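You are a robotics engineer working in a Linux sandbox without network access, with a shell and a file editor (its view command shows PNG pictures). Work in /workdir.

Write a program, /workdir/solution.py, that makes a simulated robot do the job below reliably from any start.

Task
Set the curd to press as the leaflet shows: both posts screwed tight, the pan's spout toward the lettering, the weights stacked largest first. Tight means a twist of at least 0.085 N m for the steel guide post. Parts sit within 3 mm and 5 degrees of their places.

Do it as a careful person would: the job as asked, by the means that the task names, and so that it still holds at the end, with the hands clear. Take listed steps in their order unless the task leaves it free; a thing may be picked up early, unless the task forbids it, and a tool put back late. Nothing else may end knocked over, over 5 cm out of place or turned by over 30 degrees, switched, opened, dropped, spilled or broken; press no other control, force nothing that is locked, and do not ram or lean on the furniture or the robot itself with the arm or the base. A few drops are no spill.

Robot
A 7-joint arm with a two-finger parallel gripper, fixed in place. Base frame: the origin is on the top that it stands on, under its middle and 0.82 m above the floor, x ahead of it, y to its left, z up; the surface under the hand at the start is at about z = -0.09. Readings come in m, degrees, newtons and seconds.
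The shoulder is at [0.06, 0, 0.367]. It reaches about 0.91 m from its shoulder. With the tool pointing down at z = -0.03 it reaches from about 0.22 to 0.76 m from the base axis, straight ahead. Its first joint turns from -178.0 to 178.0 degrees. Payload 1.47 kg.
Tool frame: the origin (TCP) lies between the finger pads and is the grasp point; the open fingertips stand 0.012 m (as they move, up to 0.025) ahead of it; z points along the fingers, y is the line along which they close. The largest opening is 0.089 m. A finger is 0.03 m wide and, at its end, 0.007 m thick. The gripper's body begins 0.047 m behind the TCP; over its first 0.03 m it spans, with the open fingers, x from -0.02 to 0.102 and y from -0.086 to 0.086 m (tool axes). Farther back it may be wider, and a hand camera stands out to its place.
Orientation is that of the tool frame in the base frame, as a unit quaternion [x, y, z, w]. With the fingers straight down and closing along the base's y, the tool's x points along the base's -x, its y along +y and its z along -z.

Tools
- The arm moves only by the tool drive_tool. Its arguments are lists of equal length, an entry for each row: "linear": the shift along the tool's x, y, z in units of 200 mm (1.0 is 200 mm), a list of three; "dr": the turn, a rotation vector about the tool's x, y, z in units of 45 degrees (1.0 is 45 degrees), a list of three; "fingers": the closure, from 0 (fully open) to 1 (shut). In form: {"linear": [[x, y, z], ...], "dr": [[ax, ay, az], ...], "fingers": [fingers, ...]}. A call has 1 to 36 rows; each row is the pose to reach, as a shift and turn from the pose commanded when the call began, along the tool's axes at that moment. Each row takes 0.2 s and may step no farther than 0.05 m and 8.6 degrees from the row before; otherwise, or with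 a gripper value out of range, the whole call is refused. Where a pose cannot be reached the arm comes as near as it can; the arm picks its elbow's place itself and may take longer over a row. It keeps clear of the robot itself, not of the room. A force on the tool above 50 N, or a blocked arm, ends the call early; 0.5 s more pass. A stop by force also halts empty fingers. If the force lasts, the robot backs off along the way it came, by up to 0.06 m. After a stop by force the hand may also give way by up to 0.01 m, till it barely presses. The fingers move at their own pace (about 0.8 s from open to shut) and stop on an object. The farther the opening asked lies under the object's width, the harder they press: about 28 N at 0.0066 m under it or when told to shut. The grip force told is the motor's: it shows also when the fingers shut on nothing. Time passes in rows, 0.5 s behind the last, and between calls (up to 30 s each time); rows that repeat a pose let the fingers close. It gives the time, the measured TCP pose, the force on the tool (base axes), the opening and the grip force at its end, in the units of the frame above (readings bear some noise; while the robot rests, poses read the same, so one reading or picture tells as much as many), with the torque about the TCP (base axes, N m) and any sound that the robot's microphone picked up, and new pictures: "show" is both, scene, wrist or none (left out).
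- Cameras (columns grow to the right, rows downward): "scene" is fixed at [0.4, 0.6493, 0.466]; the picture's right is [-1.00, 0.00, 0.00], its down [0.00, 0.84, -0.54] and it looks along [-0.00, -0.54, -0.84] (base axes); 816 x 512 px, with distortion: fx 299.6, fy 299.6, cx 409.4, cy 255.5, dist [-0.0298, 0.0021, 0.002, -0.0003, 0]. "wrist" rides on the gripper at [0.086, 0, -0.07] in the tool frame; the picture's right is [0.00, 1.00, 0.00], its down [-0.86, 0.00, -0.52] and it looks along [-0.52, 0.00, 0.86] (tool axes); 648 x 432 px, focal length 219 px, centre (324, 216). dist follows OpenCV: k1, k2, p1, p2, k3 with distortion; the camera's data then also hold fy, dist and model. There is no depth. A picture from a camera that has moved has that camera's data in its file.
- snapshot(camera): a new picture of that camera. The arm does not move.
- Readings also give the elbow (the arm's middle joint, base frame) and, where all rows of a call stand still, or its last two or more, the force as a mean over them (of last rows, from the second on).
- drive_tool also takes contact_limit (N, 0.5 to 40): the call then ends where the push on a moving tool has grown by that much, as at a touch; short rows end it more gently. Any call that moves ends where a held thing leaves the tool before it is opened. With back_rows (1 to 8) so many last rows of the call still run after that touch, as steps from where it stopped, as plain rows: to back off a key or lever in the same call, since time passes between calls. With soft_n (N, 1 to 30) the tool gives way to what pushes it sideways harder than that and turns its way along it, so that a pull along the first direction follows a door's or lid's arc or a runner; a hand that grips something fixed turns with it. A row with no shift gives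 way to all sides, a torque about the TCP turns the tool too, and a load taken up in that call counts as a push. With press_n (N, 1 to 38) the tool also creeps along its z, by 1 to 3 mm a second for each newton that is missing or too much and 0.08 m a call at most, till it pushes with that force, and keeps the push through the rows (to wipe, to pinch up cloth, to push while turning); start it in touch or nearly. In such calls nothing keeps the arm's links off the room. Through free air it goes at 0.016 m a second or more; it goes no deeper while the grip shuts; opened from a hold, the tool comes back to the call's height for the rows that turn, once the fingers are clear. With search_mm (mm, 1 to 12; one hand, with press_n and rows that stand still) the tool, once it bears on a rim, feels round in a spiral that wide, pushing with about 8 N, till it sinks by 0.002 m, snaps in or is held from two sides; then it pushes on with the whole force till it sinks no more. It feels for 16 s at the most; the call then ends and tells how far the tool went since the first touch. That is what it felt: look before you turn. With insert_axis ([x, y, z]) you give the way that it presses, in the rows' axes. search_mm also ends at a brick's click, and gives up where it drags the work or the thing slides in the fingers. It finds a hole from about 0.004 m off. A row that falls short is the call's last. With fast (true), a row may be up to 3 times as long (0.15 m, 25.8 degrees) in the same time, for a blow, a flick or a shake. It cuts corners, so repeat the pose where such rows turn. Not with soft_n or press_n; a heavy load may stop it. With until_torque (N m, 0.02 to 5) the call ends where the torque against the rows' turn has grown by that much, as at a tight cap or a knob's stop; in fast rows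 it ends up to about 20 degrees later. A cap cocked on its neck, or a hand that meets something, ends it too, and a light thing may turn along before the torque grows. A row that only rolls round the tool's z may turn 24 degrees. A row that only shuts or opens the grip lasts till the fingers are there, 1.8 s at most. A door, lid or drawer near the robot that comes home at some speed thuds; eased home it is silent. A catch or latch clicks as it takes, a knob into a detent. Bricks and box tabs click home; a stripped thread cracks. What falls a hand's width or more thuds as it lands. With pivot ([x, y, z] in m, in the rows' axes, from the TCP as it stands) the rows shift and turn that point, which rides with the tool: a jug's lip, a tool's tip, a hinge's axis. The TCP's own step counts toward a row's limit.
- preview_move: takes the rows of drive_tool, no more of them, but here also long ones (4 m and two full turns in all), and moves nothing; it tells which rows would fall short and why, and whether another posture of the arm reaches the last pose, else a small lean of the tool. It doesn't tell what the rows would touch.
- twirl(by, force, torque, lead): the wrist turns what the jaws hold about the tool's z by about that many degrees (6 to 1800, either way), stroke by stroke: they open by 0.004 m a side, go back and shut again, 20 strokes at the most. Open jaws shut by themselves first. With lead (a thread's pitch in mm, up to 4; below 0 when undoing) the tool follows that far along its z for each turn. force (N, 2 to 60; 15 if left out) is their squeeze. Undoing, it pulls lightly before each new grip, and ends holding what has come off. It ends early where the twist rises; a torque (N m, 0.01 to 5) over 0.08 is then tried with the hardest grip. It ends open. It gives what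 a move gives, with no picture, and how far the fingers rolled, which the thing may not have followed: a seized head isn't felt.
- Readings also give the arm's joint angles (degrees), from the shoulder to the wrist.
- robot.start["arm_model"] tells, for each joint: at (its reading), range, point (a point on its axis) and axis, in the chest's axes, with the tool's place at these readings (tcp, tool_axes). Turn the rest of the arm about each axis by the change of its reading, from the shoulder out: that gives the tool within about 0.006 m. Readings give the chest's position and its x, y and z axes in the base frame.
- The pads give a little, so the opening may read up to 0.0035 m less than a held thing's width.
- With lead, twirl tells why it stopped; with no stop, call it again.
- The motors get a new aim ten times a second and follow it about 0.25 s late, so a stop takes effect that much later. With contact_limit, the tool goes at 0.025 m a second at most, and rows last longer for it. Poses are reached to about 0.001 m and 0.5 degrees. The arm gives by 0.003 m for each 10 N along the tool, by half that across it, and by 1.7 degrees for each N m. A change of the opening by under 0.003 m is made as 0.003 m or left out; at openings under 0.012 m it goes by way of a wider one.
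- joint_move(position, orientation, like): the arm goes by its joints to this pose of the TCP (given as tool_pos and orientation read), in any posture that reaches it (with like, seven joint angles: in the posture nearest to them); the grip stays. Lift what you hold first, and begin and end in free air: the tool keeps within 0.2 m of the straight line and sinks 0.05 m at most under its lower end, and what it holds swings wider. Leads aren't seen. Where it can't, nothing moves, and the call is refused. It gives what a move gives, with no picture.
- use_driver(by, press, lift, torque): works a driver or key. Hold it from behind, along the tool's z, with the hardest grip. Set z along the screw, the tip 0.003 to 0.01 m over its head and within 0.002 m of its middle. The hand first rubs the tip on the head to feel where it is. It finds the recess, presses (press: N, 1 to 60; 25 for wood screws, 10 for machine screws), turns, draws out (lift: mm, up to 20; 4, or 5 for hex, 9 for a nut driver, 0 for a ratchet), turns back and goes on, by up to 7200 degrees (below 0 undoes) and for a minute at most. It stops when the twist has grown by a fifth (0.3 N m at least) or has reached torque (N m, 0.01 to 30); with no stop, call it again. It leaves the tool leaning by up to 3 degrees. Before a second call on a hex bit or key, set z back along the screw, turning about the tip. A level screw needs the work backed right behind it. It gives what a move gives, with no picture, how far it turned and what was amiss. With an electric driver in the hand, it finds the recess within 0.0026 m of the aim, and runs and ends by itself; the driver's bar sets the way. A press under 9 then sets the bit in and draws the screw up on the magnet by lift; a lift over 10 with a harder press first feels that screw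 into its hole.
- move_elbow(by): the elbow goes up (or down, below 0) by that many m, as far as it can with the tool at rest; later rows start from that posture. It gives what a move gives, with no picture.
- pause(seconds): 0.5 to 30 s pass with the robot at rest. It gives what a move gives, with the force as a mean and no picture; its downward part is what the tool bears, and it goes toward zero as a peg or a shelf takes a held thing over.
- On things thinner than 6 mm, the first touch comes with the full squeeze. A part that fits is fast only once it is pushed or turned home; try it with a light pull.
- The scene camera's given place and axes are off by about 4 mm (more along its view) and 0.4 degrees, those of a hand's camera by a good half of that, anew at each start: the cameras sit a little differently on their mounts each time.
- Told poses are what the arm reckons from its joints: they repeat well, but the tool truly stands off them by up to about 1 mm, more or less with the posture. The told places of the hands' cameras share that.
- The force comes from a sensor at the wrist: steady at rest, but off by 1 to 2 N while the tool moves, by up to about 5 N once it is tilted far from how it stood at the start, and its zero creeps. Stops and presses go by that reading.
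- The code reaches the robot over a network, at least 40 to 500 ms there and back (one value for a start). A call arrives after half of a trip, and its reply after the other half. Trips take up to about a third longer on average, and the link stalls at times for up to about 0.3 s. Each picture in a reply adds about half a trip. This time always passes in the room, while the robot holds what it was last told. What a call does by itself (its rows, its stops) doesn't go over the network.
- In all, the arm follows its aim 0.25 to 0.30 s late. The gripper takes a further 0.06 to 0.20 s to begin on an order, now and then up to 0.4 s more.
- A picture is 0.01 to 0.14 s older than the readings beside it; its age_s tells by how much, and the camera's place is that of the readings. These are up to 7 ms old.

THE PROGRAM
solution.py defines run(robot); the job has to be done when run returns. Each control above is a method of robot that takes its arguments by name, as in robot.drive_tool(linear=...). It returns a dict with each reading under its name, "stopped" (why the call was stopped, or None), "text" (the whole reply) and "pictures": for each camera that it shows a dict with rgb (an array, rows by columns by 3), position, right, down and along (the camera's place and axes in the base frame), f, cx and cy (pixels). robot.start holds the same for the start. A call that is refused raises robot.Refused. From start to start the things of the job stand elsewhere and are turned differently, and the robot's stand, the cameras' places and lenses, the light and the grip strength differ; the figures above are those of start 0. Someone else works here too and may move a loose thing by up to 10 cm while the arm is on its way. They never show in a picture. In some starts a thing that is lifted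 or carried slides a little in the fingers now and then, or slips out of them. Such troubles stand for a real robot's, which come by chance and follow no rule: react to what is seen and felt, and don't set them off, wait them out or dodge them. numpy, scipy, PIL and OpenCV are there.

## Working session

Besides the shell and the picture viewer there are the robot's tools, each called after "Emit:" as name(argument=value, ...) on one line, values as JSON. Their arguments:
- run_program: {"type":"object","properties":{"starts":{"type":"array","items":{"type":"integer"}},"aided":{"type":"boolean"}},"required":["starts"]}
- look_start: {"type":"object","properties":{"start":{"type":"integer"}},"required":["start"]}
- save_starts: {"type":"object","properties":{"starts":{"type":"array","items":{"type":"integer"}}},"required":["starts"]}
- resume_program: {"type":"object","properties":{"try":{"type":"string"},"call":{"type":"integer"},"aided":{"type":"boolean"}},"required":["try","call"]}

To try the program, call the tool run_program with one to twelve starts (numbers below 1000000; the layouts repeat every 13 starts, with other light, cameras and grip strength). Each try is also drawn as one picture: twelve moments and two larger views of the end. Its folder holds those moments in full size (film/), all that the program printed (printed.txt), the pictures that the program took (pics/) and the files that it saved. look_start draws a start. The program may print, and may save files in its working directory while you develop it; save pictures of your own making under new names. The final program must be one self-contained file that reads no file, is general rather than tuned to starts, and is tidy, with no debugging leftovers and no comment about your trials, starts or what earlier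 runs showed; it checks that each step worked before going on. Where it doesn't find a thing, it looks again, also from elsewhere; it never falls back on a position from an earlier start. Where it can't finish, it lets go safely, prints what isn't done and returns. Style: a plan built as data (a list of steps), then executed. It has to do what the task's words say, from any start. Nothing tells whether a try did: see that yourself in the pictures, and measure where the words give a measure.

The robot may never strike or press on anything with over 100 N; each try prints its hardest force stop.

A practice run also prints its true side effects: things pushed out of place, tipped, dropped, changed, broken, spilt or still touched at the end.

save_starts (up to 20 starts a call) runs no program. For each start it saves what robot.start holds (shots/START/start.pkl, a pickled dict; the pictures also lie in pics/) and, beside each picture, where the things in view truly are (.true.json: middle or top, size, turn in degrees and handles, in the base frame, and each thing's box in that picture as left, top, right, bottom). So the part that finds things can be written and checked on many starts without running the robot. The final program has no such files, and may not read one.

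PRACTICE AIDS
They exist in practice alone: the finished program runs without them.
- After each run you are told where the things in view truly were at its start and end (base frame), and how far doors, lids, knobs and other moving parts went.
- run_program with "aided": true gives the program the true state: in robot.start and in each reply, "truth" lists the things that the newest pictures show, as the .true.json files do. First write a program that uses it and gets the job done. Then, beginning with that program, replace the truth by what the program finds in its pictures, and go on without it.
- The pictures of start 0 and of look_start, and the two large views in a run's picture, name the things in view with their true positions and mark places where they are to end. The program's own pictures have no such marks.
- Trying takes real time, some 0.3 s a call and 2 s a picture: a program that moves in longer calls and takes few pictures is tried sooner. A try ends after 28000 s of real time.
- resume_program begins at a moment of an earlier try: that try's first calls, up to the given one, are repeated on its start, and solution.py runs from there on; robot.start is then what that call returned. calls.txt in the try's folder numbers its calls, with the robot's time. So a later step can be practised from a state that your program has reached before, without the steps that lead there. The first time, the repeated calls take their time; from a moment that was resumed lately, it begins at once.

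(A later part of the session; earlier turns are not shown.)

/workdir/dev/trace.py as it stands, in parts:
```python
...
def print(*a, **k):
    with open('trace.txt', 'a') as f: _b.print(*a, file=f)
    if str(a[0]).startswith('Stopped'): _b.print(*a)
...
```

```bash
cd /workdir && cat src/70_job.py dev/trace.py
```

```text
# ---------------------------------------------------------------- the job

TIGHT = 0.14
TILTS = np.array([0, 5, 10, 16, 22, 28, 36, 44]) * DEG
IN_HAND = np.array([1.5 * MM, 0.6 * MM, 0.7 * MM, 0.4 * DEG, 1.2 * DEG, 1.5 * DEG])


@dataclass
class Step:
    """A part and its place on the base, in millimetres.

    It slides down by entry before it sits. It is centred on the part named as its guide, and the thread draws it
    down by thread.
    """
    part: str
    x: float
    z: float
    entry: float
    guide: str = None
    thread: float = 0.0


PLAN = [
    Step("first post", x=STUDS[0], z=27, entry=7, thread=5),
    Step("second post", x=STUDS[1], z=27, entry=7, thread=5),
    Step("pan", x=0, z=20.8, entry=4),
    Step("curd", x=0, z=30.8, entry=3),
    Step("hoop", x=0, z=24.8, entry=46, guide="curd"),
    Step("follower", x=0, z=70.8, entry=24, guide="hoop"),
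    Step("bar", x=0, z=126.8, entry=60),
    Step("large weight", x=0, z=142, entry=85, guide="bar"),
    Step("medium weight", x=0, z=170, entry=57, guide="bar"),
    Step("small weight", x=0, z=193, entry=34, guide="bar"),
]


class Job:
    def __init__(self, robot):
        self.bench = Bench(robot.start)
        self.hand = Hand(robot, self.bench)
        self.arm, self.things, self.base = self.hand.arm, self.bench.things, self.bench.base

    # ------------------------------------------------------------ finding

    def views_from(self, poses):
        views = []
        for pose in poses:
            try:
                self.hand.travel(pose)
                views.append(self.hand.look())
            except Trouble:
                continue
        return views

    def overview(self, bearing, turns):
        """Views of the near and the far part of the table, from above the leaflets."""
        return self.views_from(
            Pose(self.arm.at_polar(bearing + turn_ * DEG, distance, self.bench.level + 0.33),
                 pointing_down(bearing + turn_ * DEG, tilt * DEG))
            for k, turn_ in enumerate(turns) for distance, tilt in [(0.38, 5), (0.58, 28)][::1 if k % 2 else -1])

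    def close_view(self, target, yaw, tilt):
        """A view of target from as near as there is room for, if any."""
        R, skin, obstacles = pointing_down(yaw, tilt), self.hand.skin(self.hand.width), self.bench.obstacles()
        poses = [Pose(target - R @ (CAMERA + distance * SIGHT), R) for distance in (0.19, 0.22, 0.25, 0.29, 0.34)]
        return self.views_from([p for p in poses if self.hand.cost(p, skin, obstacles, 0.02) < np.inf][:1])

    def find_base(self):
        hand, bench = self.hand, self.bench
        hand.rise(0.1)
        bearing, z, views = self.arm.polar(hand.pose.p)[0], hand.pose.p[2], []
        centre = self.arm.at_polar(bearing, 0.4, z)
        for turns in ((0, -25, 25), (55, 85), (-55, -85)):
            views += self.views_from(Pose(self.arm.at_polar(bearing + a * DEG, 0.5, z), pointing_down(bearing + a * DEG, 20 * DEG))
                                     for a in turns)
            level, bench.table = find_table(views, centre, z - 0.25)
            scan = Scan(views, Grid(centre, 0.7, 4 * MM), level, bench.table)
            poses = [fit(views, BASE, pose, spread(10, 10, 0.1, 5), (6, 4, 3, 2, 2)) for pose in scan.candidates(BASE, 4)]
            merit, pose = max(((bench.merit(self.base, pose, views), pose) for pose in poses),
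                              key=lambda entry: entry[0], default=(0, None))
            if merit > 0.45:
                self.base.pose, bench.level = pose, pose.p[2]
                return
        raise Trouble("the base was not found")

    def calibrate(self, views):
        """Correct the camera's mount and the table's height on the base."""
        pose = fit(views, BASE, self.base.pose, spread(10, 10, 0.05, 5), (8, 6, 4, 3, 3, 2, 2, 2),
                   self.bench.solids(self.base), self.bench.mount)
        self.base.pose, self.bench.level = upright(pose.p, pose.yaw), pose.p[2]

    def find_things(self):
        bench, views = self.bench, []
        bearing, centre = self.arm.polar(self.base.pose.p)[0], self.base.pose.p
        posts = [t for t in self.things.values() if t.shape is POST]
        leaflets = [t for t in self.things.values() if t.shape is LEAFLET]
        missing = [t for t in self.things.values() if t not in posts + leaflets + [self.base]]
        for turns in ((-35, 0, 35), (70, 18, -18, -70)):
            views += self.overview(bearing, turns)
            self.calibrate(views)
            for leaflet in leaflets:
                leaflet.pose = None
            unseen = bench.search(leaflets, views, centre, 0.75, 0.34)
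            missing = bench.search(missing, views, centre, 0.6, 0.42)
            if all(thing.shape is COASTER for thing in missing) and unseen != leaflets:
                break
        if any(thing.shape is not COASTER for thing in missing):
            raise Trouble("not found: " + ", ".join(thing.name for thing in missing))
        self.stand_posts()
        known = bench.solids(*leaflets)
        bench.relief = Relief(views, Grid(centre, 0.7, 6 * MM), bench.level, bench.table, known)
        return views

    def stand_posts(self):
        for name, x in zip(("first post", "second post"), RACK_HOLES):
            hole = self.things["rack"].pose.place([x * MM, 0, 0])
            self.things[name].pose = upright(np.r_[hole[:2], self.bench.level + 8 * MM])

    def study_base(self, views):
        """Measure the base from all round, and turn its frame so that the lettering faces its -y."""
        sides = {}
        for side in (-1, 1):
            outward = self.base.pose.yaw + side * np.pi / 2
            sides[side] = []
            for aside, tilt in ((-35, -15), (35, -15), (-50, 0), (50, 0), (0, 0), (-65, -15), (65, -15)):
                if len(sides[side]) < 2:
                    face = self.base.pose.place([0, side * 0.04, 0.02])
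                    sides[side] += self.close_view(face, outward + aside * DEG, tilt * DEG)
        close = sides[-1] + sides[1] + self.close_view(self.base.pose.p, self.arm.polar(self.base.pose.p)[0], 25 * DEG)
        self.calibrate(close + views)
        marks = {side: [m for m in (lettering(v, self.base.pose, side) for v in sides[side]) if m is not None] for side in sides}
        marks = {side: np.mean(marks[side]) if marks[side] else 0.1 for side in sides}
        if abs(marks[1] - marks[-1]) < 0.04:
            raise Trouble("the lettering was not found")
        if marks[1] > marks[-1]:
            self.base.pose = upright(self.base.pose.p, self.base.pose.yaw + np.pi)

    def survey(self):
        self.find_base()
        views = self.find_things()
        self.study_base(views)
        for thing in self.things.values():
            if thing.grip:
                thing.pose = fit(views, thing.shape, thing.pose, thing.leeway, (3, 2, 2), self.bench.solids(thing))

    def sight(self, thing, views):
        """Bring a loose thing's pose up to date. Tells whether the views show it."""
        if thing.shape is POST:
            pose = fit(views, POST, thing.pose, thing.leeway, (8, 6, 4, 3, 2, 2), self.bench.solids(thing))
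            seen = self.bench.merit(thing, pose, views) > 0.35
            thing.pose = pose if seen else thing.pose
            return seen
        return not self.bench.search([thing], views, thing.pose.p, 0.17, 0.42)

    def find_again(self, thing):
        bearing, views = self.arm.polar(thing.pose.p)[0], []
        for turns, half in (((0,), 0.25), ((-30, 30), 0.7)):
            views += self.overview(bearing, turns)
            if not self.bench.search([thing], views, thing.pose.p, half, 0.42):
                return
        raise Trouble("it was not found again")

    # ------------------------------------------------------------ planning

    def places(self, step):
        """The poses in the base's frame at which the step's part may be let go."""
        symmetry = self.things[step.part].shape.symmetry or 15 * DEG
        place = np.array([step.x, 0, step.z + step.thread]) * MM
        if step.guide:
            guide = self.things[step.guide].seat
            place[:2] = guide.place([0, 0, (step.z + step.entry) * MM - guide.p[2]])[:2] * (0.6 if step.guide == "curd" else 1)
        return [upright(place, yaw) for yaw in np.arange(0, 2 * np.pi - DEG, symmetry)]

    def best_goal(self, thing, grasp, goals, lift, costs):
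        """The cheapest goal for a part held by this grasp, with its cost. Costs keeps those of tool poses."""
        best = np.inf, None
        for goal in goals:
            tool = goal @ grasp
            key = tuple(np.round(np.r_[tool.p, tool.R.ravel()], 3))
            if key not in costs:
                reachable = self.arm.posture(tool.shifted(lift * UP)) is not None
                skin, obstacles = self.hand.skin((thing.grip.width + 10) * MM), self.bench.obstacles(thing)
                costs[key] = self.hand.cost(tool, skin, obstacles) if reachable else np.inf
            if costs[key] < best[0]:
                best = costs[key], goal
        return best

    def best_grasp(self, thing, goals, lift):
        """A tool pose in the part's frame that fits both where it is and at one of the goals, or None."""
        skin, obstacles = self.hand.skin(thing.grip.approach), self.bench.obstacles()
        best, costs = (np.inf, None), {}
        for tilt in TILTS:
            if tilt / (5 * DEG) < best[0]:
                for grasp, cost in (entry for way in {tilt, -tilt} for entry in thing.grip.grasps(way)):
                    tool = thing.pose @ grasp
                    cost += tilt / (5 * DEG) + self.hand.cost(tool, skin, obstacles)
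                    if cost < best[0] and self.arm.posture(tool.shifted(0.05 * UP)) is not None:
                        cost += self.best_goal(thing, grasp, goals, lift, costs)[0]
                        best = min(best, (cost, grasp), key=lambda entry: entry[0])
        return best[1]

    def free_places(self, thing):
        """Poses for a part on bare table, well within reach and near where it is."""
        middle = np.array([self.arm.at_polar(bearing, distance, self.bench.level) for distance in np.arange(0.27, 0.71, 0.01)
                           for bearing in self.arm.polar(self.base.pose.p)[0] + np.arange(-80, 81, 1.5) * DEG])
        room = np.min([self.bench.relief.room(middle)] + [s.distance(middle) for s in self.bench.solids(thing) + STAND], axis=0)
        room -= thing.shape.radius
        merit = np.minimum(room, 0.04) - 0.05 * np.linalg.norm(middle - thing.pose.p, axis=1)
        if room[merit.argmax()] < 0:
            raise Trouble("there is no free place on the table")
        return [upright(middle[merit.argmax()], yaw * DEG) for yaw in range(0, 360, 15)]

    # ------------------------------------------------------------ handling

    def take(self, thing, goals, lift):
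        """Pick a part up. Tells whether its grasp fits a goal; if not, it fits a free place on the table."""
        hand = self.hand
        for _ in range(5):
            planned = thing.pose
            direct = self.best_grasp(thing, goals, lift)
            grasp = direct or self.best_grasp(thing, self.free_places(thing), 0.03)
            if not grasp:
                raise Trouble("there is no way to grasp it")
            hand.jaws(thing.grip.approach)
            hand.travel(hand.raised(planned @ grasp, (planned @ grasp).p[2] + 0.09))
            views = [hand.look()]
            for above in (0.04, 0):
                if not self.sight(thing, views):
                    self.find_again(thing)
                    break
                if np.linalg.norm(thing.pose.p - planned.p) > 0.012:
                    break
                if not thing.shape.symmetry:
                    thing.pose = thing.pose @ upright(np.zeros(3), (thing.pose.inverse() @ planned).yaw)
                elif abs(wrap(thing.pose.yaw - planned.yaw)) > 10 * DEG:
                    thing.pose = thing.pose @ upright(np.zeros(3), np.pi * (thing.shape.symmetry < 4))
                    if abs(wrap(thing.pose.yaw - planned.yaw)) > 10 * DEG:
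                        break
                if not hand.slide((thing.pose @ grasp).shifted(above * UP), step=4 * MM, contact_limit=5):
                    hand.rise(0.05)
                    break
                views = [hand.look()] if above else []
            else:
                self.grip(thing)
                return bool(direct)
        raise Trouble("the fingers did not get round it")

    def grip(self, thing):
        hand = self.hand
        hand.jaws(thing.grip.opening * MM)
        hand.held, hand.hold = thing, hand.pose.inverse() @ thing.pose
        if not thing.grip.places[0][1]:
            hand.hold.p[1] -= hand.hold.place([0, 0, thing.grip.height * MM])[1]
        self.feel()
        hand.rise(0.045, step=6 * MM)
        self.regard()

    def feel(self):
        """Make sure by the fingers that the part is in them."""
        hand, grip = self.hand, self.hand.held.grip
        if abs(hand.width - (grip.opening or grip.width) * MM) > (2 if grip.width < 4 else 4) * MM or hand.reading["grasp_force"] < 1:
            hand.held.pose, hand.held = hand.pose @ hand.hold, None
            raise Trouble("it is not in the fingers")

    def regard(self):
        """Measure how the part sits in the fingers. Returns the view."""
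        hand = self.hand
        self.feel()
        grip = hand.held.grip
        view, form = hand.look(), hand.held.shape.at(hand.hold).squeezed((grip.opening or grip.width) / grip.width)

        def tried(start, leeway):
            pose = fit([view], form, view.tool @ start, leeway, (6, 4, 3, 2, 2))
            return agreement([view], form.at(pose), self.bench.table)[0], pose

        best = tried(Pose(np.zeros(3)), IN_HAND)
        if best[0] < 0.6:
            slid = max((tried(Pose(np.array([x, 0, z]) * MM, turn([0, a * DEG, 0])), 3 * IN_HAND)
                        for x in (-4, 0, 4) for z in (0, 4, 8) for a in (-5, 0, 5)), key=lambda entry: entry[0])
            best = slid if slid[0] > max(best[0] + 0.15, 0.45) else best
        if best[0] < 0.3:
            raise Trouble("it is not seen in the fingers")
        hand.hold = view.tool.inverse() @ best[1] @ hand.hold
        return view

    def lower(self, z):
        """Lower the part till it bears, its foot at about height z. Tells whether it got there."""
        hand = self.hand

        def above():
            return (hand.pose @ hand.hold).p[2] - z

        entered = above() - 0.009
        for _ in range(5):
            before = above()
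            for level, step in ((max(entered, 0.004), 1.2 * MM), (0.004, 4 * MM), (-0.003, 0.7 * MM)):
                if above() > level + MM and not hand.rise(level - above(), step=step, contact_limit=3):
                    break
            self.feel()
            if above() < 2 * MM or above() > before - MM:
                break
        return above() < 2 * MM

    def release(self):
        hand, thing = self.hand, self.hand.held
        thing.pose, hand.held = hand.pose @ hand.hold, None
        hand.jaws((thing.grip.width + 12) * MM)

    def put_down(self):
        """Set the part on a free place of the table."""
        hand = self.hand
        _, goal = self.best_goal(hand.held, hand.hold.inverse(), self.free_places(hand.held), 0.03, {})
        if not goal:
            raise Trouble("it cannot be put down")
        hand.travel((goal @ hand.hold.inverse()).shifted(0.02 * UP))
        self.regard()
        hand.slide((goal @ hand.hold.inverse()).shifted(0.006 * UP), step=4 * MM, contact_limit=3)
        self.lower(goal.p[2])
        self.release()
        hand.rise(0.05)

    def insert(self, step):
        """Bring the part over its place by eye, then lower it by feel."""
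        hand, thing, entry = self.hand, self.hand.held, step.entry * MM
        _, goal = self.best_goal(thing, hand.hold.inverse(), [self.base.pose @ p for p in self.places(step)], entry + 0.02, {})
        if not goal:
            raise Trouble("it cannot be set as it is held")
        place, press = self.base.pose.inverse() @ goal, self.base.pose
        hand.travel((goal @ hand.hold.inverse()).shifted((entry + 0.02) * UP))
        for x, y in ((0, 0), (0, 0), (1.2, 0), (-0.6, 1), (-0.6, -1)):
            for _ in range(3):
                view = self.regard()
                press = self.bench.follow_press(view, thing.shape.at(view.tool @ hand.hold).solids)
                if not press:
                    raise Trouble("the press is not seen")
                over = (press @ place @ hand.hold.inverse()).shifted(np.array([x * MM, y * MM, entry + 0.004]))
                settled = np.linalg.norm(over.p - hand.pose.p) < 3 * MM
                hand.slide(over, step=4 * MM, contact_limit=5)
                if settled:
                    break
            if self.lower((press @ place).p[2]):
                return
            hand.slide(Pose(np.r_[hand.aim.p[:2], over.p[2] + 0.004], hand.aim.R), step=5 * MM)
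        raise Trouble("it did not go into its place")

    def screw(self, post):
        """Turn a post that stands on its stud till it is tight."""
        hand, rolled = self.hand, 0
        top = post.pose.place([0, 0, 0.16])
        if not hand.slide(Pose(top - 0.018 * UP, pointing_down(hand.pose.yaw)), step=3 * MM, contact_limit=8):
            raise Trouble("the fingers did not get round it")
        for _ in range(5):
            hand.call("twirl", by=1800, force=15, torque=TIGHT, lead=1.25)
            hand.asked = hand.width
            rolled += hand.reading["fingers rolled"]
            if hand.reading["stopped"]:
                return
        raise Trouble("it does not tighten")

    def check(self, step):
        """Measure where the part has come to sit."""
        hand, thing = self.hand, self.things[step.part]
        top = thing.pose.p[2] + thing.shape.edges[:, 2].max()
        hand.rise(max(top + 0.05 - hand.pose.p[2], 0.04))
        view = hand.look()
        press = self.bench.follow_press(view, thing.form.solids)
        if not press:
            raise Trouble("the press is not seen")
        others = self.bench.solids(thing)
        start = upright(np.r_[thing.pose.p[:2], press.p[2] + (step.z - 0.4) * MM], thing.pose.yaw)
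        thing.pose = fit([view], thing.shape, start, spread(2, 0.5, 0.5, 2), (6, 4, 3, 2, 2), others)
        seat = press.inverse() @ thing.pose
        off = seat.p / MM - (step.x, 0, step.z)
        twist = abs(wrap(seat.yaw * 2 * np.pi / thing.shape.symmetry)) * thing.shape.symmetry / (2 * np.pi) if thing.shape.symmetry else 0
        print(step.part, "off", off, "twist", twist / DEG, "lean", seat.lean / DEG, agreement([view], thing.form, self.bench.table, others))
        if np.hypot(*off[:2]) > 2.5 or max(twist, seat.lean) > 3.5 * DEG or agreement([view], thing.form, self.bench.table, others)[0] < 0.35:
            raise Trouble("it does not sit right")
        thing.seat = seat

    def perform(self, step):
        hand, thing = self.hand, self.things[step.part]
        for attempt in range(5):
            try:
                while not hand.held:
                    goals = [self.base.pose @ place for place in self.places(step)]
                    if not self.take(thing, goals, step.entry * MM + 0.02):
                        self.put_down()
                self.insert(step)
                self.release()
                if step.thread:
                    self.screw(thing)
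                    thing.pose = thing.pose.shifted(-step.thread * MM * UP)
                self.check(step)
                return
            except Trouble as trouble:
                print(f"{step.part}: {trouble}")
                hand.rise(0.02)
        raise Trouble(f"the {step.part} could not be set")


def run(robot):
    job, left = Job(robot), list(PLAN)
    try:
        job.survey()
        while left:
            job.perform(left[0])
            del left[0]
    except Trouble as trouble:
        print(f"Stopped: {trouble}. Not done: " + ", ".join(step.part for step in left))
    job.hand.rise(0.05)


# ---- dev tracing
import pickle, time as _time, sys as _sys
np.set_printoptions(precision=1, suppress=True, linewidth=200)
_LOG = []
_NAMES = {'base': 'cheese press base', 'pan': 'blue whey pan', 'curd': 'wrapped curd', 'hoop': 'perforated cheese hoop', 'follower': 'wooden follower', 'bar': 'pressing bar',
          'large weight': 'large iron weight', 'medium weight': 'medium iron weight', 'small weight': 'small iron weight', 'first post': 'steel guide post', 'second post': 'steel guide post'}
_TRUTH = [[]]
def _err(thing, pose):
    c = [t for t in _TRUTH[0] if t['name'] == _NAMES.get(thing.name)]
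    if not c: return ''
    h = thing.shape.edges[:, 2].max()
    mid = pose.place([0, -0.013 if thing.name == 'pan' else 0, h / 2])
    t = min(c, key=lambda t: np.linalg.norm(mid - t['centre']))
    s = f" err {(mid - t['centre']) / MM} lean {pose.lean / DEG:.1f}/{t['tilt']}"
    return s + (f" yaw {(pose.yaw / DEG - t['yaw'] + 180) % 360 - 180:.1f}" if thing.shape.symmetry else '')
def _where():
    f, out = _sys._getframe(2), []
    while f:
        if isinstance(f.f_locals.get('self'), Job) and f.f_code.co_name[0] not in '<_': out.append(f.f_code.co_name)
        f = f.f_back
    return '/'.join(out[:2][::-1])
_call = Hand.call
def _traced_call(self, control, aim=None, **a):
    ok = _call(self, control, aim, **a); r = self.reading
    miss = (self.pose.p - aim.p) / MM if aim else ''
    stop = (r['stopped'] or '')[:90]
    print(f"   {r['time']:6.1f} {control[:5]} {_where()} p {self.pose.p / MM} miss {miss} F {r['force']} w {r['width'] / MM:.1f} g {r['grasp_force']}",
          '' if ok else 'NOT OK ' + (stop or r['text'][-150:].replace('\n', '|')), f"rolled {r['fingers rolled']} Tz {r['ft_torque'][2]}" if control == 'twirl' else '', r.get('sound') or '', flush=True)
    extra = [k for k in r if k not in _KNOWN]
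    if extra: print('      keys', {k: r[k] for k in extra})
    return ok
_KNOWN = {'stopped', 'text', 'time', 'tool_pos', 'orientation', 'force', 'ft_torque', 'width', 'grasp_force', 'joint angles', 'elbow', "joints allow a turn about the tool's z of", 'chest position', 'chest axes', 'pictures', 'truth', 'mean force', 'fingers rolled', 'strokes'}
Hand.call = _traced_call
def _look(self):
    reply = self.robot.snapshot(camera='wrist'); picture = reply['pictures']['wrist']; _TRUTH[0] = reply.get('truth', [])
    b = self.bench
    _LOG.append(dict(where=_where(), time=self.reading['time'], jpg=cv2.imencode('.png', picture['rgb'])[1], pic={k: v for k, v in picture.items() if k != 'rgb'}, tool=(self.pose.p, self.pose.R), width=self.width,
                     mount=(b.mount.p, b.mount.R), level=b.level, table=b.table, held=self.held and self.held.name, hold=self.held and (self.hold.p.copy(), self.hold.R), truth=_TRUTH[0],
                     things={n: (t.pose.p, t.pose.R, t.seat and (t.seat.p, t.seat.R)) for n, t in b.things.items() if t.pose}))
    with open('log.pkl', 'ab') as f: pickle.dump(_LOG[-1], f)
    _LOG[-1] = None
    print(f'   view {len(_LOG) - 1}')
    return View(picture, self.pose, self.width, b.mount)
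Hand.look = _look
def _after(cls, name, report):
    inner = getattr(cls, name)
    def _outer(self, *a, **k):
        t0 = _time.process_time(); out = inner(self, *a, **k); text = report(self, out, *a, **k)
        if text is not None: print(f'  {name}: {text} [{_time.process_time() - t0:.1f}s]', flush=True)
        return out
    setattr(cls, name, _outer)
_after(Job, 'calibrate', lambda s, o, v: f"{len(v)} views mount {s.bench.mount.p / MM} {turn_of(s.bench.mount.R) / DEG * 10} level {s.bench.level / MM:.1f}" + _err(s.base, s.base.pose))
_after(Bench, 'search', lambda s, o, things, views, *a: '; '.join(f"{t.name} " + ('MISSING' if t in o else f"{s.merit(t, t.pose, views):.2f}" + (_err(t, t.pose) if len(things) == 1 else '')) for t in things))
_after(Job, 'sight', lambda s, o, t, v: f"{t.name} {o} {s.bench.merit(t, t.pose, v):.2f}" + _err(t, t.pose) if t.shape is POST else None)
_after(Job, 'regard', lambda s, v: f"{s.hand.held.name} {agreement([v], s.hand.held.shape.at(v.tool @ s.hand.hold), s.bench.table)[0]:.2f} hold {s.hand.hold.p / MM} {s.hand.hold.R[:2, 2] / DEG}" + _err(s.hand.held, v.tool @ s.hand.hold))
_after(Bench, 'follow_press', lambda s, o, v, h: 'NOT SEEN' if not o else f"{agreement([v], s.press().at(o), s.table, h)[0]:.2f}" + _err(s.base, o))
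_after(Job, 'best_grasp', lambda s, o, t, *a: f"{t.name} r {s.arm.polar(t.pose.p)[1]:.3f} " + (f"tilt {o.lean / DEG:.0f} at {o.p / MM} yaw {wrap((t.pose @ o).yaw - s.arm.polar(t.pose.p)[0]) / DEG:.0f}" if o else 'NONE'))
_after(Job, 'lower', lambda s, o, z: f"{o} above {((s.hand.pose @ s.hand.hold).p[2] - z) / MM:.1f}")
_after(Hand, 'route', lambda s, o, g, m: None if o else f'NONE margin {m}')
_lettering = lettering
def lettering(view, base, side):
    m = _lettering(view, base, side); print('  lettering', side, m and round(float(m), 3)); return m
import builtins as _b
def print(*a, **k):
    with open('trace.txt', 'a') as f: _b.print(*a, file=f)
    if str(a[0]).startswith('Stopped'): _b.print(*a)
_run = run
def run(robot):
    try: _run(robot)
    except Exception:
        import traceback; print(traceback.format_exc()); _b.print('CRASH', traceback.format_exc()[-300:])
```

```bash
cd /workdir && cat dev/logs.py dev/data.py dev/t_hold.py dev/ed.py dev/ctx.sh; ls runs; df -h /workdir | tail -1
```

```text
import pickle,sys,glob,time
sys.path.insert(0,'/workdir/dev')
from mont import mont
np.set_printoptions(precision=2,suppress=True,linewidth=190)
def readlog(run):
    L=[]
    with open(glob.glob(f'/workdir/runs/{run}')[0]+'/log.pkl','rb') as f:
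        while True:
            try: L.append(pickle.load(f))
            except EOFError: return L
def view(l,mount=None): return View(dict(l['pic'],rgb=cv2.imdecode(l['jpg'],1)),Pose(*l['tool']),l['width'],mount or Pose(*l['mount']))
TH=make_things()
NAMES={'base':'cheese press base','pan':'blue whey pan','curd':'wrapped curd','hoop':'perforated cheese hoop','follower':'wooden follower','bar':'pressing bar','large weight':'large iron weight','medium weight':'medium iron weight','small weight':'small iron weight','first post':'steel guide post','second post':'steel guide post'}
def truepose(l,name,near=None):
    c=[t for t in l['truth'] if t['name']==NAMES[name]]
    if not c: return None
    t=min(c,key=lambda t:np.linalg.norm(np.array(t['centre'])-near)) if near is not None else c[0]
    P=upright(np.array(t['centre'])-TH[name].shape.edges[:,2].max()/2*UP,t['yaw']*DEG)
    return P@Pose(np.array([0,0.013,0])) if name=='pan' else P
def draw(v,forms,centre=None,size=160,out=400,text=''):
    im=v.image
    if centre is None: A=np.array([[1.,0,0],[0,1,0]]); wh=(648,432)
    else: c=v.project(centre); s=out/size; A=np.array([[s,0,out/2-s*c[0]],[0,s,out/2-s*c[1]]]); wh=(out,out)
    im=cv2.warpAffine(im,A,wh,flags=cv2.INTER_CUBIC).clip(0,255).astype(np.uint8)
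    for f,col in zip(forms,[(255,0,0),(0,255,0),(0,255,255)]+[(255,0,255)]*30):
        for x in v.project(v.edges_of(f)[:,:3])@A[:,:2].T+A[:,2]: cv2.circle(im,tuple(np.round(x).astype(int)),1,col,-1)
    cv2.putText(im,text,(3,14),0,0.45,(255,255,0)); return im
def benchof(l):
    B=Bench.__new__(Bench); B.mount=Pose(*l['mount']); B.level=l['level']; B.table=l['table']; B.relief=None; B.things=make_things(); B.base=B.things['base']
    for n,(p,R,s) in l['things'].items(): B.things[n].pose=Pose(p,R); B.things[n].seat=s and Pose(*s)
    return B
import pickle,sys,json,glob,time
sys.path.insert(0,'/workdir/dev')
from mont import mont
np.set_printoptions(precision=2,suppress=True,linewidth=190)
def toolpose(L): return Pose(np.array(L['tool_pos']),Rotation.from_quat(L['orientation']).as_matrix())
KEY={'cheese press base':'base','blue whey pan':'pan','wrapped curd':'curd','perforated cheese hoop':'hoop','wooden follower':'follower','pressing bar':'bar','large iron weight':'large','medium iron weight':'medium','small iron weight':'small','steel guide post':'post','leaflet':'leaflet','curd stand':'coaster','drilled post rest':'rack'}
def truth(k):
    T={}
    for t in json.load(open(f'/workdir/shots/{k%13}/pics/000_scene.true.json'))['things']:
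        if t['name'] in KEY:
            n=KEY[t['name']]; P=upright([*t['centre'][:2],t['foot_top_z'][0]],t['yaw']*DEG)
            if n=='pan': P=P@Pose(np.array([0,0.013,0]))
            T[n+('2' if n in T else '')]=P
    T['rack']=Pose((T['post'].p+T['post2'].p)/2-0.008*UP,T['post'].R)
    return T
def load(k,run='005'):
    L=pickle.load(open(f'/workdir/runs/{run}_start{k}/log.pkl','rb'))
    p=L[0]['pic']; mount=Pose((p['position']-L[0]['last']['tool_pos'])@camera_axes(p))
    return [View(l['pic'],toolpose(l['last']),l['last']['width'],mount) for l in L],truth(k)
def surveys(ks=range(12),runs=()):
    for k in ks:
        V,T=load(k); V=V[2:]; c=np.mean([v.camera.p for v in V],0)
        lv,tab=find_table(V,c,V[0].tool.p[2]-0.15)
        lv=fit(V,BASE,Pose(np.r_[T['base'].p[:2],lv],T['base'].R),[.01,.01,.01,1e-4,1e-4,.1],(8,5,4,3,3,2,2),mount=V[0].mount).p[2]
        yield str(k),V,T,tab,lv
    for run in runs:
        L=readlog(run); n=[i for i,l in enumerate(L) if 'overview' in l['where']][:6]; l=L[min(n[-1]+1,len(L)-1)]; m=Pose(*l['mount'])
        yield run,[view(L[i],m) for i in n],truth(int(run.split('start')[1])),l['table'],l['level']
import collections
S=collections.defaultdict(list)
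for run in sys.argv[1:]:
    L=readlog(run)
    for i,l in enumerate(L):
        if l['held'] and 'regard' in l['where']:
            B=benchof(l); v=view(l); th=B.things[l['held']]; hold=Pose(*l['hold']); t0=time.time()
            e,h=B.in_fingers(th,hold,v,l['width']); P=v.tool@h
            c=[t for t in l['truth'] if t['name']==NAMES[th.name]]
            if not c: continue
            mid=P.place([0,-0.013 if th.name=='pan' else 0,th.shape.edges[:,2].max()/2]); t=min(c,key=lambda t:np.linalg.norm(mid-t['centre']))
            err=(mid-t['centre'])/MM; S[th.name.split()[-1]].append(e)
            if np.abs(err).max()>2 or abs(P.lean/DEG-t['tilt'])>2 or not close(h,hold,2,2): print(run,i,th.name,'%.2f'%e,'moved',(h.p-hold.p)/MM,'err',err,'lean %.1f/%d'%(P.lean/DEG,t['tilt']),'%.1fs'%(time.time()-t0))
for n in S: print(n,np.percentile(S[n],[0,10,50,100]))
def sub(path,a,b):
    path='/workdir/src/'+path; s=open(path).read(); assert s.count(a)==1,(path,s.count(a),a); open(path,'w').write(s.replace(a,b))
#!/bin/bash
# ctx.sh run pattern before after
grep -v '^      keys' /workdir/runs/$1/trace.txt | grep -m1 -B$3 -A$4 -E "$2" | sed 's/the force on the tool changed.*/FORCE/; s/the commanded pose.*//; s/perform\///; s/ \[[0-9.]*s\]$//; s/  */ /g' | cut -c1-170
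002_start12
004_start9
005_start0
005_start1
005_start10
005_start11
005_start2
005_start3
005_start4
005_start5
005_start6
005_start7
005_start8
005_start9
006_start9
007_start12
007_start5
008_start6
009_start0
010_start0
011_start0
011_start2
011_start6
012_start14
012_start15
012_start16
012_start17
012_start18
012_start19
012_start20
012_start21
012_start22
012_start23
012_start24
012_start25
/dev/vda        252G  2.8G   79G   4% /
```

View /workdir/start0/pics/000_scene.png

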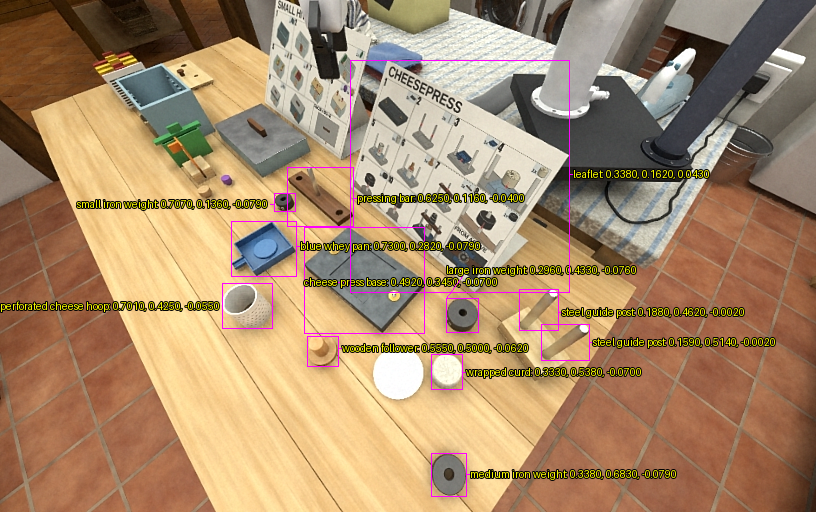

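```bash
cd /workdir && ls runs/012_start21 runs/012_start21/film; dev/ctx.sh 012_start21 "best_grasp: first" 0 60
```

```text
runs/012_start21:
calls.txt
film
film.png
log.pkl
pics
printed.txt
solution.py
trace.txt

runs/012_start21/film:
00_0s.png
01_21s.png
02_53s.png
03_70s.png
04_91s.png
05_200s.png
06_328s.png
07_389s.png
08_459s.png
09_541s.png
10_673s.png
11_774s.png
 best_grasp: first post r 0.481 tilt 0 at [ 0. 0. 142.] yaw 35
 62.3 drive take p [537.9 -65.9 -0.3] miss [0.9 0.1 0.1] F [-0.2, 0.6, 0.4] w 37.3 g 0.1 
 64.0 drive take p [537.6 -65.7 49.5] miss [-0.3 0.2 -0.2] F [-0.1, 0.6, 0.2] w 37.3 g 0.1 
 66.2 joint take p [497. 201.1 150.7] miss [0.3 0.5 0.3] F [0.2, 0.1, 0.3] w 37.3 g 0.0 
 view 14
 sight: first post True 0.73 err [-0.2 -0.6 0.4] lean 0.1/0
 69.8 drive take p [497.5 200.3 100. ] miss [ 0.6 -0. -0.4] F [-0.2, 0.2, 0.4] w 37.3 g 0.0 
 view 15
 sight: first post True 0.76 err [ 0. -0.6 0.4] lean 0.1/0
 72.8 drive take p [497.6 200.5 60.5] miss [0.5 0.2 0.1] F [0.0, 0.3, 0.6] w 37.3 g 0.1 
 74.8 drive take/grip p [497.4 200.5 60.4] miss [ 0.3 0.2 -0. ] F [0.1, 0.3, 0.6] w 15.9 g 27.9 
 77.1 drive take/grip p [497.5 200.2 105.7] miss [ 0.4 -0.1 0.3] F [0.2, 0.5, -1.9] w 15.9 g 28.1 
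 view 16
 regard: first post 0.83 hold [ 0.4 0.3 141.9] [-0.3 -0.1] err [ 0.3 -0. 0.8] lean 0.2/0
 78.7 drive insert p [497.9 200.1 130.4] miss [ 0.4 -0.1 -0.3] F [-0.1, 0.5, -2.3] w 15.9 g 27.9 
 81.2 joint insert p [ 557.7 -154.1 130.8] miss [0.4 0.7 0.1] F [0.0, 0.4, -2.0] w 15.9 g 28.0 
 83.5 drive insert p [ 557.6 -155.4 112.1] miss [ 0.3 -0.6 0. ] F [0.0, 0.4, -1.9] w 15.9 g 27.8 
 view 17
 regard: first post 0.79 hold [ 2.3 0.1 142.2] [-0.7 0. ] err [ 0.8 -0.7 1.9] lean 0.5/1
 follow_press: 0.85 err [ 0.4 -0.8 0.7] lean 0.0/0 yaw -0.2
 85.3 drive insert p [ 555.7 -154.7 96.4] miss [-0.3 0.5 -0. ] F [-0.3, 0.2, -1.7] w 15.9 g 28.0 
 view 18
 regard: first post 0.76 hold [ 2.7 -0. 142.3] [-0.7 0. ] err [ 0.7 -0.1 1.1] lean 0.2/1
 follow_press: 0.85 err [ 0.5 -0.7 0.8] lean 0.0/0 yaw -0.2
 86.5 drive insert p [ 556.4 -155.2 96.4] miss [ 0.5 -0.3 -0.2] F [0.4, 0.4, -2.0] w 15.9 g 28.3 
 88.5 drive insert/lower p [ 556.4 -155. 90.4] miss [ 0.5 -0.1 0.6] F [0.0, 0.5, -1.9] w 15.9 g 28.1 
 90.6 drive insert/lower p [ 555.9 -155.2 86.4] miss [-0. -0.3 4.4] F [0.0, -0.2, -2.1] w 15.9 g 28.2 NOT OK stopped in row 7: FORCE
 lower: True above 0.8
 92.3 drive release p [ 556.5 -155. 86.6] miss [0.6 0.2 0.2] F [-0.2, 0.1, 0.6] w 28.4 g 0.0 
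 93.2 drive screw p [ 557. -155.4 86.4] miss [0.3 0.2 0.3] F [0.0, 0.3, 0.5] w 28.4 g 0.1 
 154.9 twirl screw p [ 555.5 -155.3 82.5] miss F [0.1, 0.2, 0.3] w 25.1 g 0.0 rolled 1090.0 Tz -0.01 
 189.5 twirl screw p [ 555.6 -155. 81.5] miss F [0.0, 0.3, 0.4] w 25.1 g 0.1 NOT OK the twist at the wrist rose to the torque asked for rolled 309.0 Tz -0.01 
 191.2 drive check p [ 555.8 -154.6 149.3] miss [0.2 0.4 0.2] F [0.1, 0.3, 0.4] w 25.1 g 0.0 
 view 19
 follow_press: 0.82 err [-0.6 0.8 0.7] lean 0.0/0 yaw -0.5
first post off [ 0.1 -0.6 -0.4] twist 0.0 lean 0.14237323837596313 (np.float64(0.7070021104291737), np.float64(0.9073302470720731))
 best_grasp: second post r 0.506 tilt 0 at [ 0. 0. 142.] yaw -1
 193.3 drive take p [ 555.9 -154.7 148.9] miss [ 0.3 0.3 -0.2] F [0.0, 0.3, 0.3] w 37.3 g 0.1 
 196.4 joint take p [493.3 261. 150.4] miss [-0. 0.4 -0. ] F [0.1, 0.1, 0.4] w 37.3 g 0.1 
 view 20
 sight: second post True 0.76 err [0.2 0.3 0.4] lean 0.0/0
 200.0 drive take p [493.5 259.8 100.9] miss [ 0.4 -0.5 0.5] F [-0.1, 0.4, 0.3] w 37.3 g 0.0 
 view 21
 sight: second post True 0.68 err [0. 0.1 0.4] lean 0.1/0
 203.2 drive take p [493.4 259.8 60.6] miss [ 0.4 -0.2 0.2] F [0.0, 0.2, 0.4] w 37.3 g 0.0 
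 204.9 drive take/grip p [493.3 259.8 60.7] miss [ 0.3 -0.2 0.3] F [0.1, 0.4, 0.6] w 15.7 g 28.0 
 207.3 drive take/grip p [493. 259.8 105.6] miss [ 0. -0.2 0.2] F [-0.1, 0.2, -2.0] w 15.7 g 28.0 
 view 22
 regard: second post 0.73 hold [ 0.4 -0.4 142.2] [-0.2 0.2] err [-0.1 -0. 0.4] lean 0.3/0
 208.8 drive insert p [493. 259.7 130.4] miss [ 0. -0.1 -0.2] F [0.0, 0.3, -2.3] w 15.7 g 27.8 
 210.3 joint insert p [572.2 14.1 130.6] miss [ 0.5 -0.3 0. ] F [0.4, 0.6, -2.2] w 15.7 g 28.2 
 211.7 drive insert p [571.9 14.1 112.9] miss [ 0.2 -0.3 0.5] F [-0.1, 0.2, -2.0] w 15.7 g 28.0 
 view 23
 regard: second post 0.71 hold [ 0.1 -0.5 142.2] [-0.1 0.2] err [-0.6 0.2 0.7] lean 0.3/0
 follow_press: 0.81 err [-0.3 0.7 0.7] lean 0.0/0 yaw -0.5
 213.5 drive insert p [571.9 14.4 96.7] miss [-0.1 -0.1 0.3] F [-0.1, 0.5, -2.1] w 15.7 g 28.0 
 view 24
 regard: second post 0.76 hold [ -0.4 -0.3 146.1] [-0.7 0.2] err [-1.7 -0.2 -1.4] lean 0.6/0
 follow_press: 0.82 err [-0.2 0.7 0.7] lean 0.0/0 yaw -0.5
 215.4 drive insert p [574.6 14.7 101.1] miss [ 0.5 -0.1 0.8] F [0.2, 0.2, -2.1] w 15.7 g 27.6 
 view 25
```

```bash
cd /workdir && grep -h "NOT OK" runs/012_*/trace.txt | sed 's/.*NOT OK //; s/row [0-9]*/row N/; s/rolled.*//; s/changed.*/changed/' | sort | uniq -c | sort -rn | cut -c1-200; grep -h "follow_press" runs/012_*/trace.txt | awk '{print $2}' | sort | head -8 | tr '\n' ' '; echo; grep -h " off " runs/012_*/trace.txt | sed 's/np.float64//g' | awk '{printf "%s\n",$0}' | python3 -c "
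import sys,re,collections,numpy as np
S=collections.defaultdict(list)
for l in sys.stdin:
    n=l.split(' off')[0]; v=[float(x) for x in re.findall(r'-?\d+\.\d*(?:e-?\d+)?',l)]
    S[n].append([np.hypot(v[0],v[1]),v[2],v[3],v[4],v[5]])
np.set_printoptions(precision=2,suppress=True)
for n in S: a=np.array(S[n]); print(n,len(a),'max',a.max(0),'min',a.min(0))
"; grep -h "lower:" runs/012_*/trace.txt | awk '{print $2,$4}' | sort -k2 -n | awk '{printf "%s ",$0}' | sed 's/True //g'; grep -h "keys" runs/012_*/trace.txt | cut -c1-150 | sed 's/[0-9.-]\+/N/g' | sort | uniq -c | sort -rn | head
```

```text
    106 stopped in row N: the force on the tool changed
     23 the twist at the wrist rose to the torque asked for 
      3 stopped in row N: the held thing left the tool; the commanded pose is now the measured one  
      1 w a turn about the tool's z of: [230.0, -220.0]|chest position: [-0.0, 0.0001, 0.3672]|chest axes: [[1.0, 0.0, 0.0], [0.0, 1.0, 0.0], [0.0, 0.0, 1.0]]  
      1 the held thing left the tool; the commanded pose is now the measured one  
      1 t the tool's z of: [210.0, -220.0]|chest position: [0.0, 0.0002, 0.3671]|chest axes: [[1.0, 0.0, -0.0002], [0.0, 1.0, -0.0002], [0.0002, 0.0002, 1.0]]  
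      1 e tool's z of: [210.0, -220.0]|chest position: [-0.0001, 0.0001, 0.3671]|chest axes: [[1.0, 0.0, -0.0001], [0.0, 1.0, -0.0001], [0.0001, 0.0001, 1.0]]  
      1  4.1]|elbow: [0.1861, 0.1301, 0.6029]|chest position: [-0.0001, 0.0001, 0.3671]|chest axes: [[1.0, 0.0, 0.0001], [0.0, 1.0, 0.0], [-0.0001, 0.0, 1.0]]  
0.65 0.66 0.67 0.67 0.67 0.68 0.68 0.68 
first post 12 max [ 0.72 -0.4   0.    0.17  0.84] min [ 0.22 -0.4   0.    0.04  0.68]
second post 11 max [ 0.9  -0.4   0.    0.21  0.84] min [ 0.1  -0.5   0.    0.01  0.72]
pan 12 max [ 2.91 -0.2   0.37  0.22  0.93] min [ 0.28 -0.5   0.    0.05  0.71]
curd 10 max [ 1.25 -0.3   0.    0.06  0.76] min [ 0.1  -0.4   0.    0.02  0.63]
hoop 10 max [1.   0.   0.   0.13 0.96] min [ 0.32 -0.2   0.    0.01  0.9 ]
follower 10 max [ 1.91 -0.4   0.    0.12  0.75] min [ 0.58 -0.4   0.    0.    0.64]
bar 9 max [ 0.54 -0.4   0.25  0.15  0.82] min [ 0.2  -0.6   0.03  0.01  0.71]
large weight 9 max [ 0.89 -0.4   0.    0.1   0.74] min [ 0.36 -0.5   0.    0.03  0.56]
medium weight 9 max [ 1.33 -0.4   0.    0.07  0.65] min [ 0.41 -0.5   0.    0.02  0.52]
small weight 9 max [ 1.34 -0.4   0.    0.06  0.67] min [ 0.2  -0.5   0.    0.02  0.52]
-2.2 -2.0 -2.0 -1.9 -1.8 -1.6 -1.5 -1.5 -1.3 -1.3 -1.3 -1.3 -1.3 -1.2 -1.2 -1.2 -1.1 -1.1 -1.0 -1.0 -1.0 -1.0 -0.9 -0.9 -0.9 -0.9 -0.9 -0.8 -0.8 -0.8 -0.8 -0.8 -0.8 -0.7 -0.7 -0.7 -0.7 -0.7 -0.7 -0.6 -0.6 -0.6 -0.6 -0.6 -0.6 -0.6 -0.6 -0.6 -0.6 -0.6 -0.6 -0.6 -0.6 -0.6 -0.6 -0.5 -0.5 -0.5 -0.5 -0.5 -0.4 -0.4 -0.4 -0.3 -0.3 -0.3 -0.3 -0.3 -0.2 -0.2 -0.2 -0.1 -0.1 -0.1 -0.0 -0.0 -0.0 0.0 0.0 0.1 0.1 0.1 0.1 0.2 0.2 0.2 0.3 0.3 0.4 0.4 0.5 0.6 0.6 0.6 0.6 0.8 0.8 0.9 0.9 0.9 0.9 0.9 1.3 False 11.4      54       keys {'stopped in row N': "the force on the tool changed by as much as was asked; the commanded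 pose now lies on the row's line, as far along as
     52       keys {'stopped in row N': "the force on the tool changed by as much as was asked; the commanded pose now lies on the row's line, as far along a
      2       keys {'stopped in row N': 'the held thing left the tool; the commanded pose is now the measured one'}
      1       keys {'heard': 'thud'}
      1       keys {'heard': 'thud', 'stopped in row N': 'the held thing left the tool; the commanded pose is now the measured one'}
```

```bash
cd /workdir && grep "NOT OK" runs/012_*/trace.txt | grep -v "changed\|twist at\|left the" | cut -c1-190; grep "^pan" runs/012_*/trace.txt | cut -c1-110; dev/ctx.sh 012_start25 "^pan off" 32 3
```

```text
runs/012_start21/trace.txt:    708.3 drive perform p [ 610.1 -107.7  241.7] miss [ 0.5 -4.1 -0.2] F [-0.1, 0.5, 0.0] w 0.0 g 22.7 NOT OK w a turn about the tool's z of: [230.0, -220.0]|chest
runs/012_start22/trace.txt:    234.6 drive perform p [414.1 361.4 124.6] miss [ 1.  -4.5 -9. ] F [2.4, -1.6, -17.9] w 16.0 g 27.7 NOT OK t the tool's z of: [210.0, -220.0]|chest position: [0
runs/012_start22/trace.txt:    235.8 joint perform/insert p [408.9 373.5 114.4] miss [-6.5  6.4  3.7] F [-12.3, 2.2, 2.3] w 15.6 g 27.9 NOT OK  4.1]|elbow: [0.1861, 0.1301, 0.6029]|chest pos
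runs/012_start22/trace.txt:    237.0 drive perform p [415.1 367.4 130.3] miss [ 6.2 -6.1 -4.1] F [-0.8, 0.2, -3.2] w 16.0 g 27.9 NOT OK e tool's z of: [210.0, -220.0]|chest position: [-0.000
runs/012_start14/trace.txt:pan off [ 0.1 -0.4 -0.3] twist 0.08801238511952078 lean 0.09831346393203642 (np.flo
runs/012_start15/trace.txt:pan off [ 0.1 -0.3 -0.5] twist 0.0751064539517478 lean 0.08485996267716892 (np.floa
runs/012_start16/trace.txt:pan off [ 0.5  0.1 -0.3] twist 0.36586903934926646 lean 0.1760575250339345 (np.floa
runs/012_start17/trace.txt:pan off [-0.2 -0.6 -0.3] twist 0.05313668229811691 lean 0.17565473453974134 (np.flo
runs/012_start18/trace.txt:pan off [ 0.2 -0.2 -0.4] twist 0.044235812692050146 lean 0.048420028258740984 (np.f
runs/012_start19/trace.txt:pan off [ 0.4  0.2 -0.3] twist 0.23852056220597553 lean 0.19892284076589628 (np.flo
runs/012_start20/trace.txt:pan off [ 0.4 -0.5 -0.2] twist 0.1690924464035586 lean 0.21891155066400322 (np.floa
runs/012_start21/trace.txt:pan off [-0.4 -0.4 -0.4] twist 0.060694403029067694 lean 0.13695288135496192 (np.fl
runs/012_start23/trace.txt:pan off [-0.  -0.3 -0.3] twist 0.042981148990187 lean 0.21315084455294495 (np.float
runs/012_start24/trace.txt:pan off [-0.4 -0.5 -0.3] twist 0.01754068104491396 lean 0.20366980048288802 (np.flo
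runs/012_start25/trace.txt:pan off [ 0.8 -2.8 -0.4] twist 0.24454715187242762 lean 0.09897431287597237 (np.flo
runs/012_start25/trace.txt:pan: it does not sit right
runs/012_start25/trace.txt:pan off [ 0.3  0.2 -0.3] twist 0.001936343078211111 lean 0.15657602346677527 (np.fl
 follow_press: 0.85 err [ 0.2 0.6 -0.5] lean 0.0/0 yaw -0.4
 395.9 drive insert p [532.4 -26.7 75.5] miss [0.9 2.8 6.1] F [0.1, -0.5, -1.1] w 2.9 g 25.1 NOT OK stopped in row 3: FORCE
 view 30
 regard: pan 0.62 hold [13.1 47. 48.6] [20.3 0.2] err [-0. 2.4 -0.7] lean 1.7/13 yaw 0.6
 follow_press: 0.82 err [ 0.3 0.8 -0.7] lean 0.0/0 yaw -0.4
 397.8 drive insert p [532.1 -28.8 73. ] miss [0.4 0.2 3.8] F [0.6, -0.7, -0.3] w 2.9 g 25.2 NOT OK stopped in row 2: FORCE
 view 31
 regard: pan 0.64 hold [13.2 46.8 48.6] [20.3 0.2] err [ 0.5 1.6 -0.9] lean 0.7/12 yaw 0.4
 follow_press: 0.86 err [ 0.6 0.2 -0.7] lean 0.0/0 yaw -0.4
 399.7 drive insert p [531.5 -27.8 72.7] miss [-0.6 1.4 3.6] F [0.1, -0.6, -0.2] w 2.9 g 25.8 NOT OK stopped in row 1: FORCE
 401.1 drive insert/lower p [531.9 -28.3 72.9] miss [ 0.4 -0.5 7.7] F [0.2, -0.3, 0.1] w 2.9 g 25.2 NOT OK stopped in row 2: FORCE
 lower: False above 11.4
 402.1 drive insert p [531.9 -28.3 72.9] miss [ 0. 0. -0.2] F [0.7, -0.3, 0.0] w 2.9 g 25.2 
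 view 32
 regard: pan 0.64 hold [13.1 46.7 48.7] [20.5 0.3] err [ 0.4 2.1 -1. ] lean 0.6/11 yaw 0.1
 follow_press: 0.84 err [ 0.2 0.6 -0.5] lean 0.0/0 yaw -0.4
 403.9 drive insert p [531.5 -28.5 72.6] miss [-0.1 0.1 3.3] F [-0.3, -0.3, 0.2] w 2.9 g 25.3 NOT OK stopped in row 1: FORCE
 view 33
 regard: pan 0.65 hold [13.2 46.6 48.8] [20.6 0.4] err [ 0.9 1.3 -0.3] lean 0.8/11 yaw 0.4
 follow_press: 0.85 err [ 0.3 0.4 -0.7] lean 0.0/0 yaw -0.3
 406.0 drive insert p [532.5 -28.4 71.8] miss [ 0.7 -0. 2.8] F [-0.7, -0.8, 1.4] w 2.9 g 25.1 NOT OK stopped in row 1: FORCE
 view 34
 regard: pan 0.66 hold [13.2 46.6 48.8] [20.9 0.5] err [ 0.7 1.3 -0.6] lean 0.4/10 yaw -0.1
 follow_press: 0.86 err [ 0.3 0.5 -0.5] lean 0.0/0 yaw -0.4
 407.5 drive insert p [531.9 -27.3 70.7] miss [-0.1 0.6 1.7] F [-0.8, 1.0, 4.7] w 3.2 g 24.9 
 409.3 drive insert/lower p [532.9 -26. 65.6] miss [0.9 1.9 2.2] F [0.2, 1.2, 6.0] w 3.2 g 25.4 
 412.6 drive insert/lower p [533. -24.9 59.7] miss [1. 3. 3.9] F [-0.1, -0.5, -0.6] w 2.9 g 25.7 NOT OK stopped in row 11: FORCE
 lower: True above -1.3
 414.5 drive release p [533.1 -25. 59.7] miss [ 0.1 -0.1 0. ] F [0.0, -0.8, -0.2] w 14.7 g 0.0 
 416.0 drive check p [533.2 -25.1 100.1] miss [ 0.2 -0.2 0.4] F [-0.1, -0.7, -0.5] w 14.7 g 0.1 
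 view 35
 follow_press: 0.85 err [ 0.4 0.3 -0.4] lean 0.0/0 yaw -0.5
pan off [ 0.8 -2.8 -0.4] twist 0.24454715187242762 lean 0.09897431287597237 (np.float64(0.7061548552684992), np.float64(0.5339214412065653))
pan: it does not sit right
 417.9 drive perform p [532.9 -25.2 120.4] miss [-0.1 -0.3 0.7] F [-0.1, -0.4, -0.2] w 14.7 g 0.0 
 best_grasp: pan r 0.418 tilt 0 at [ 0. 46.6 32.5] yaw -32
```

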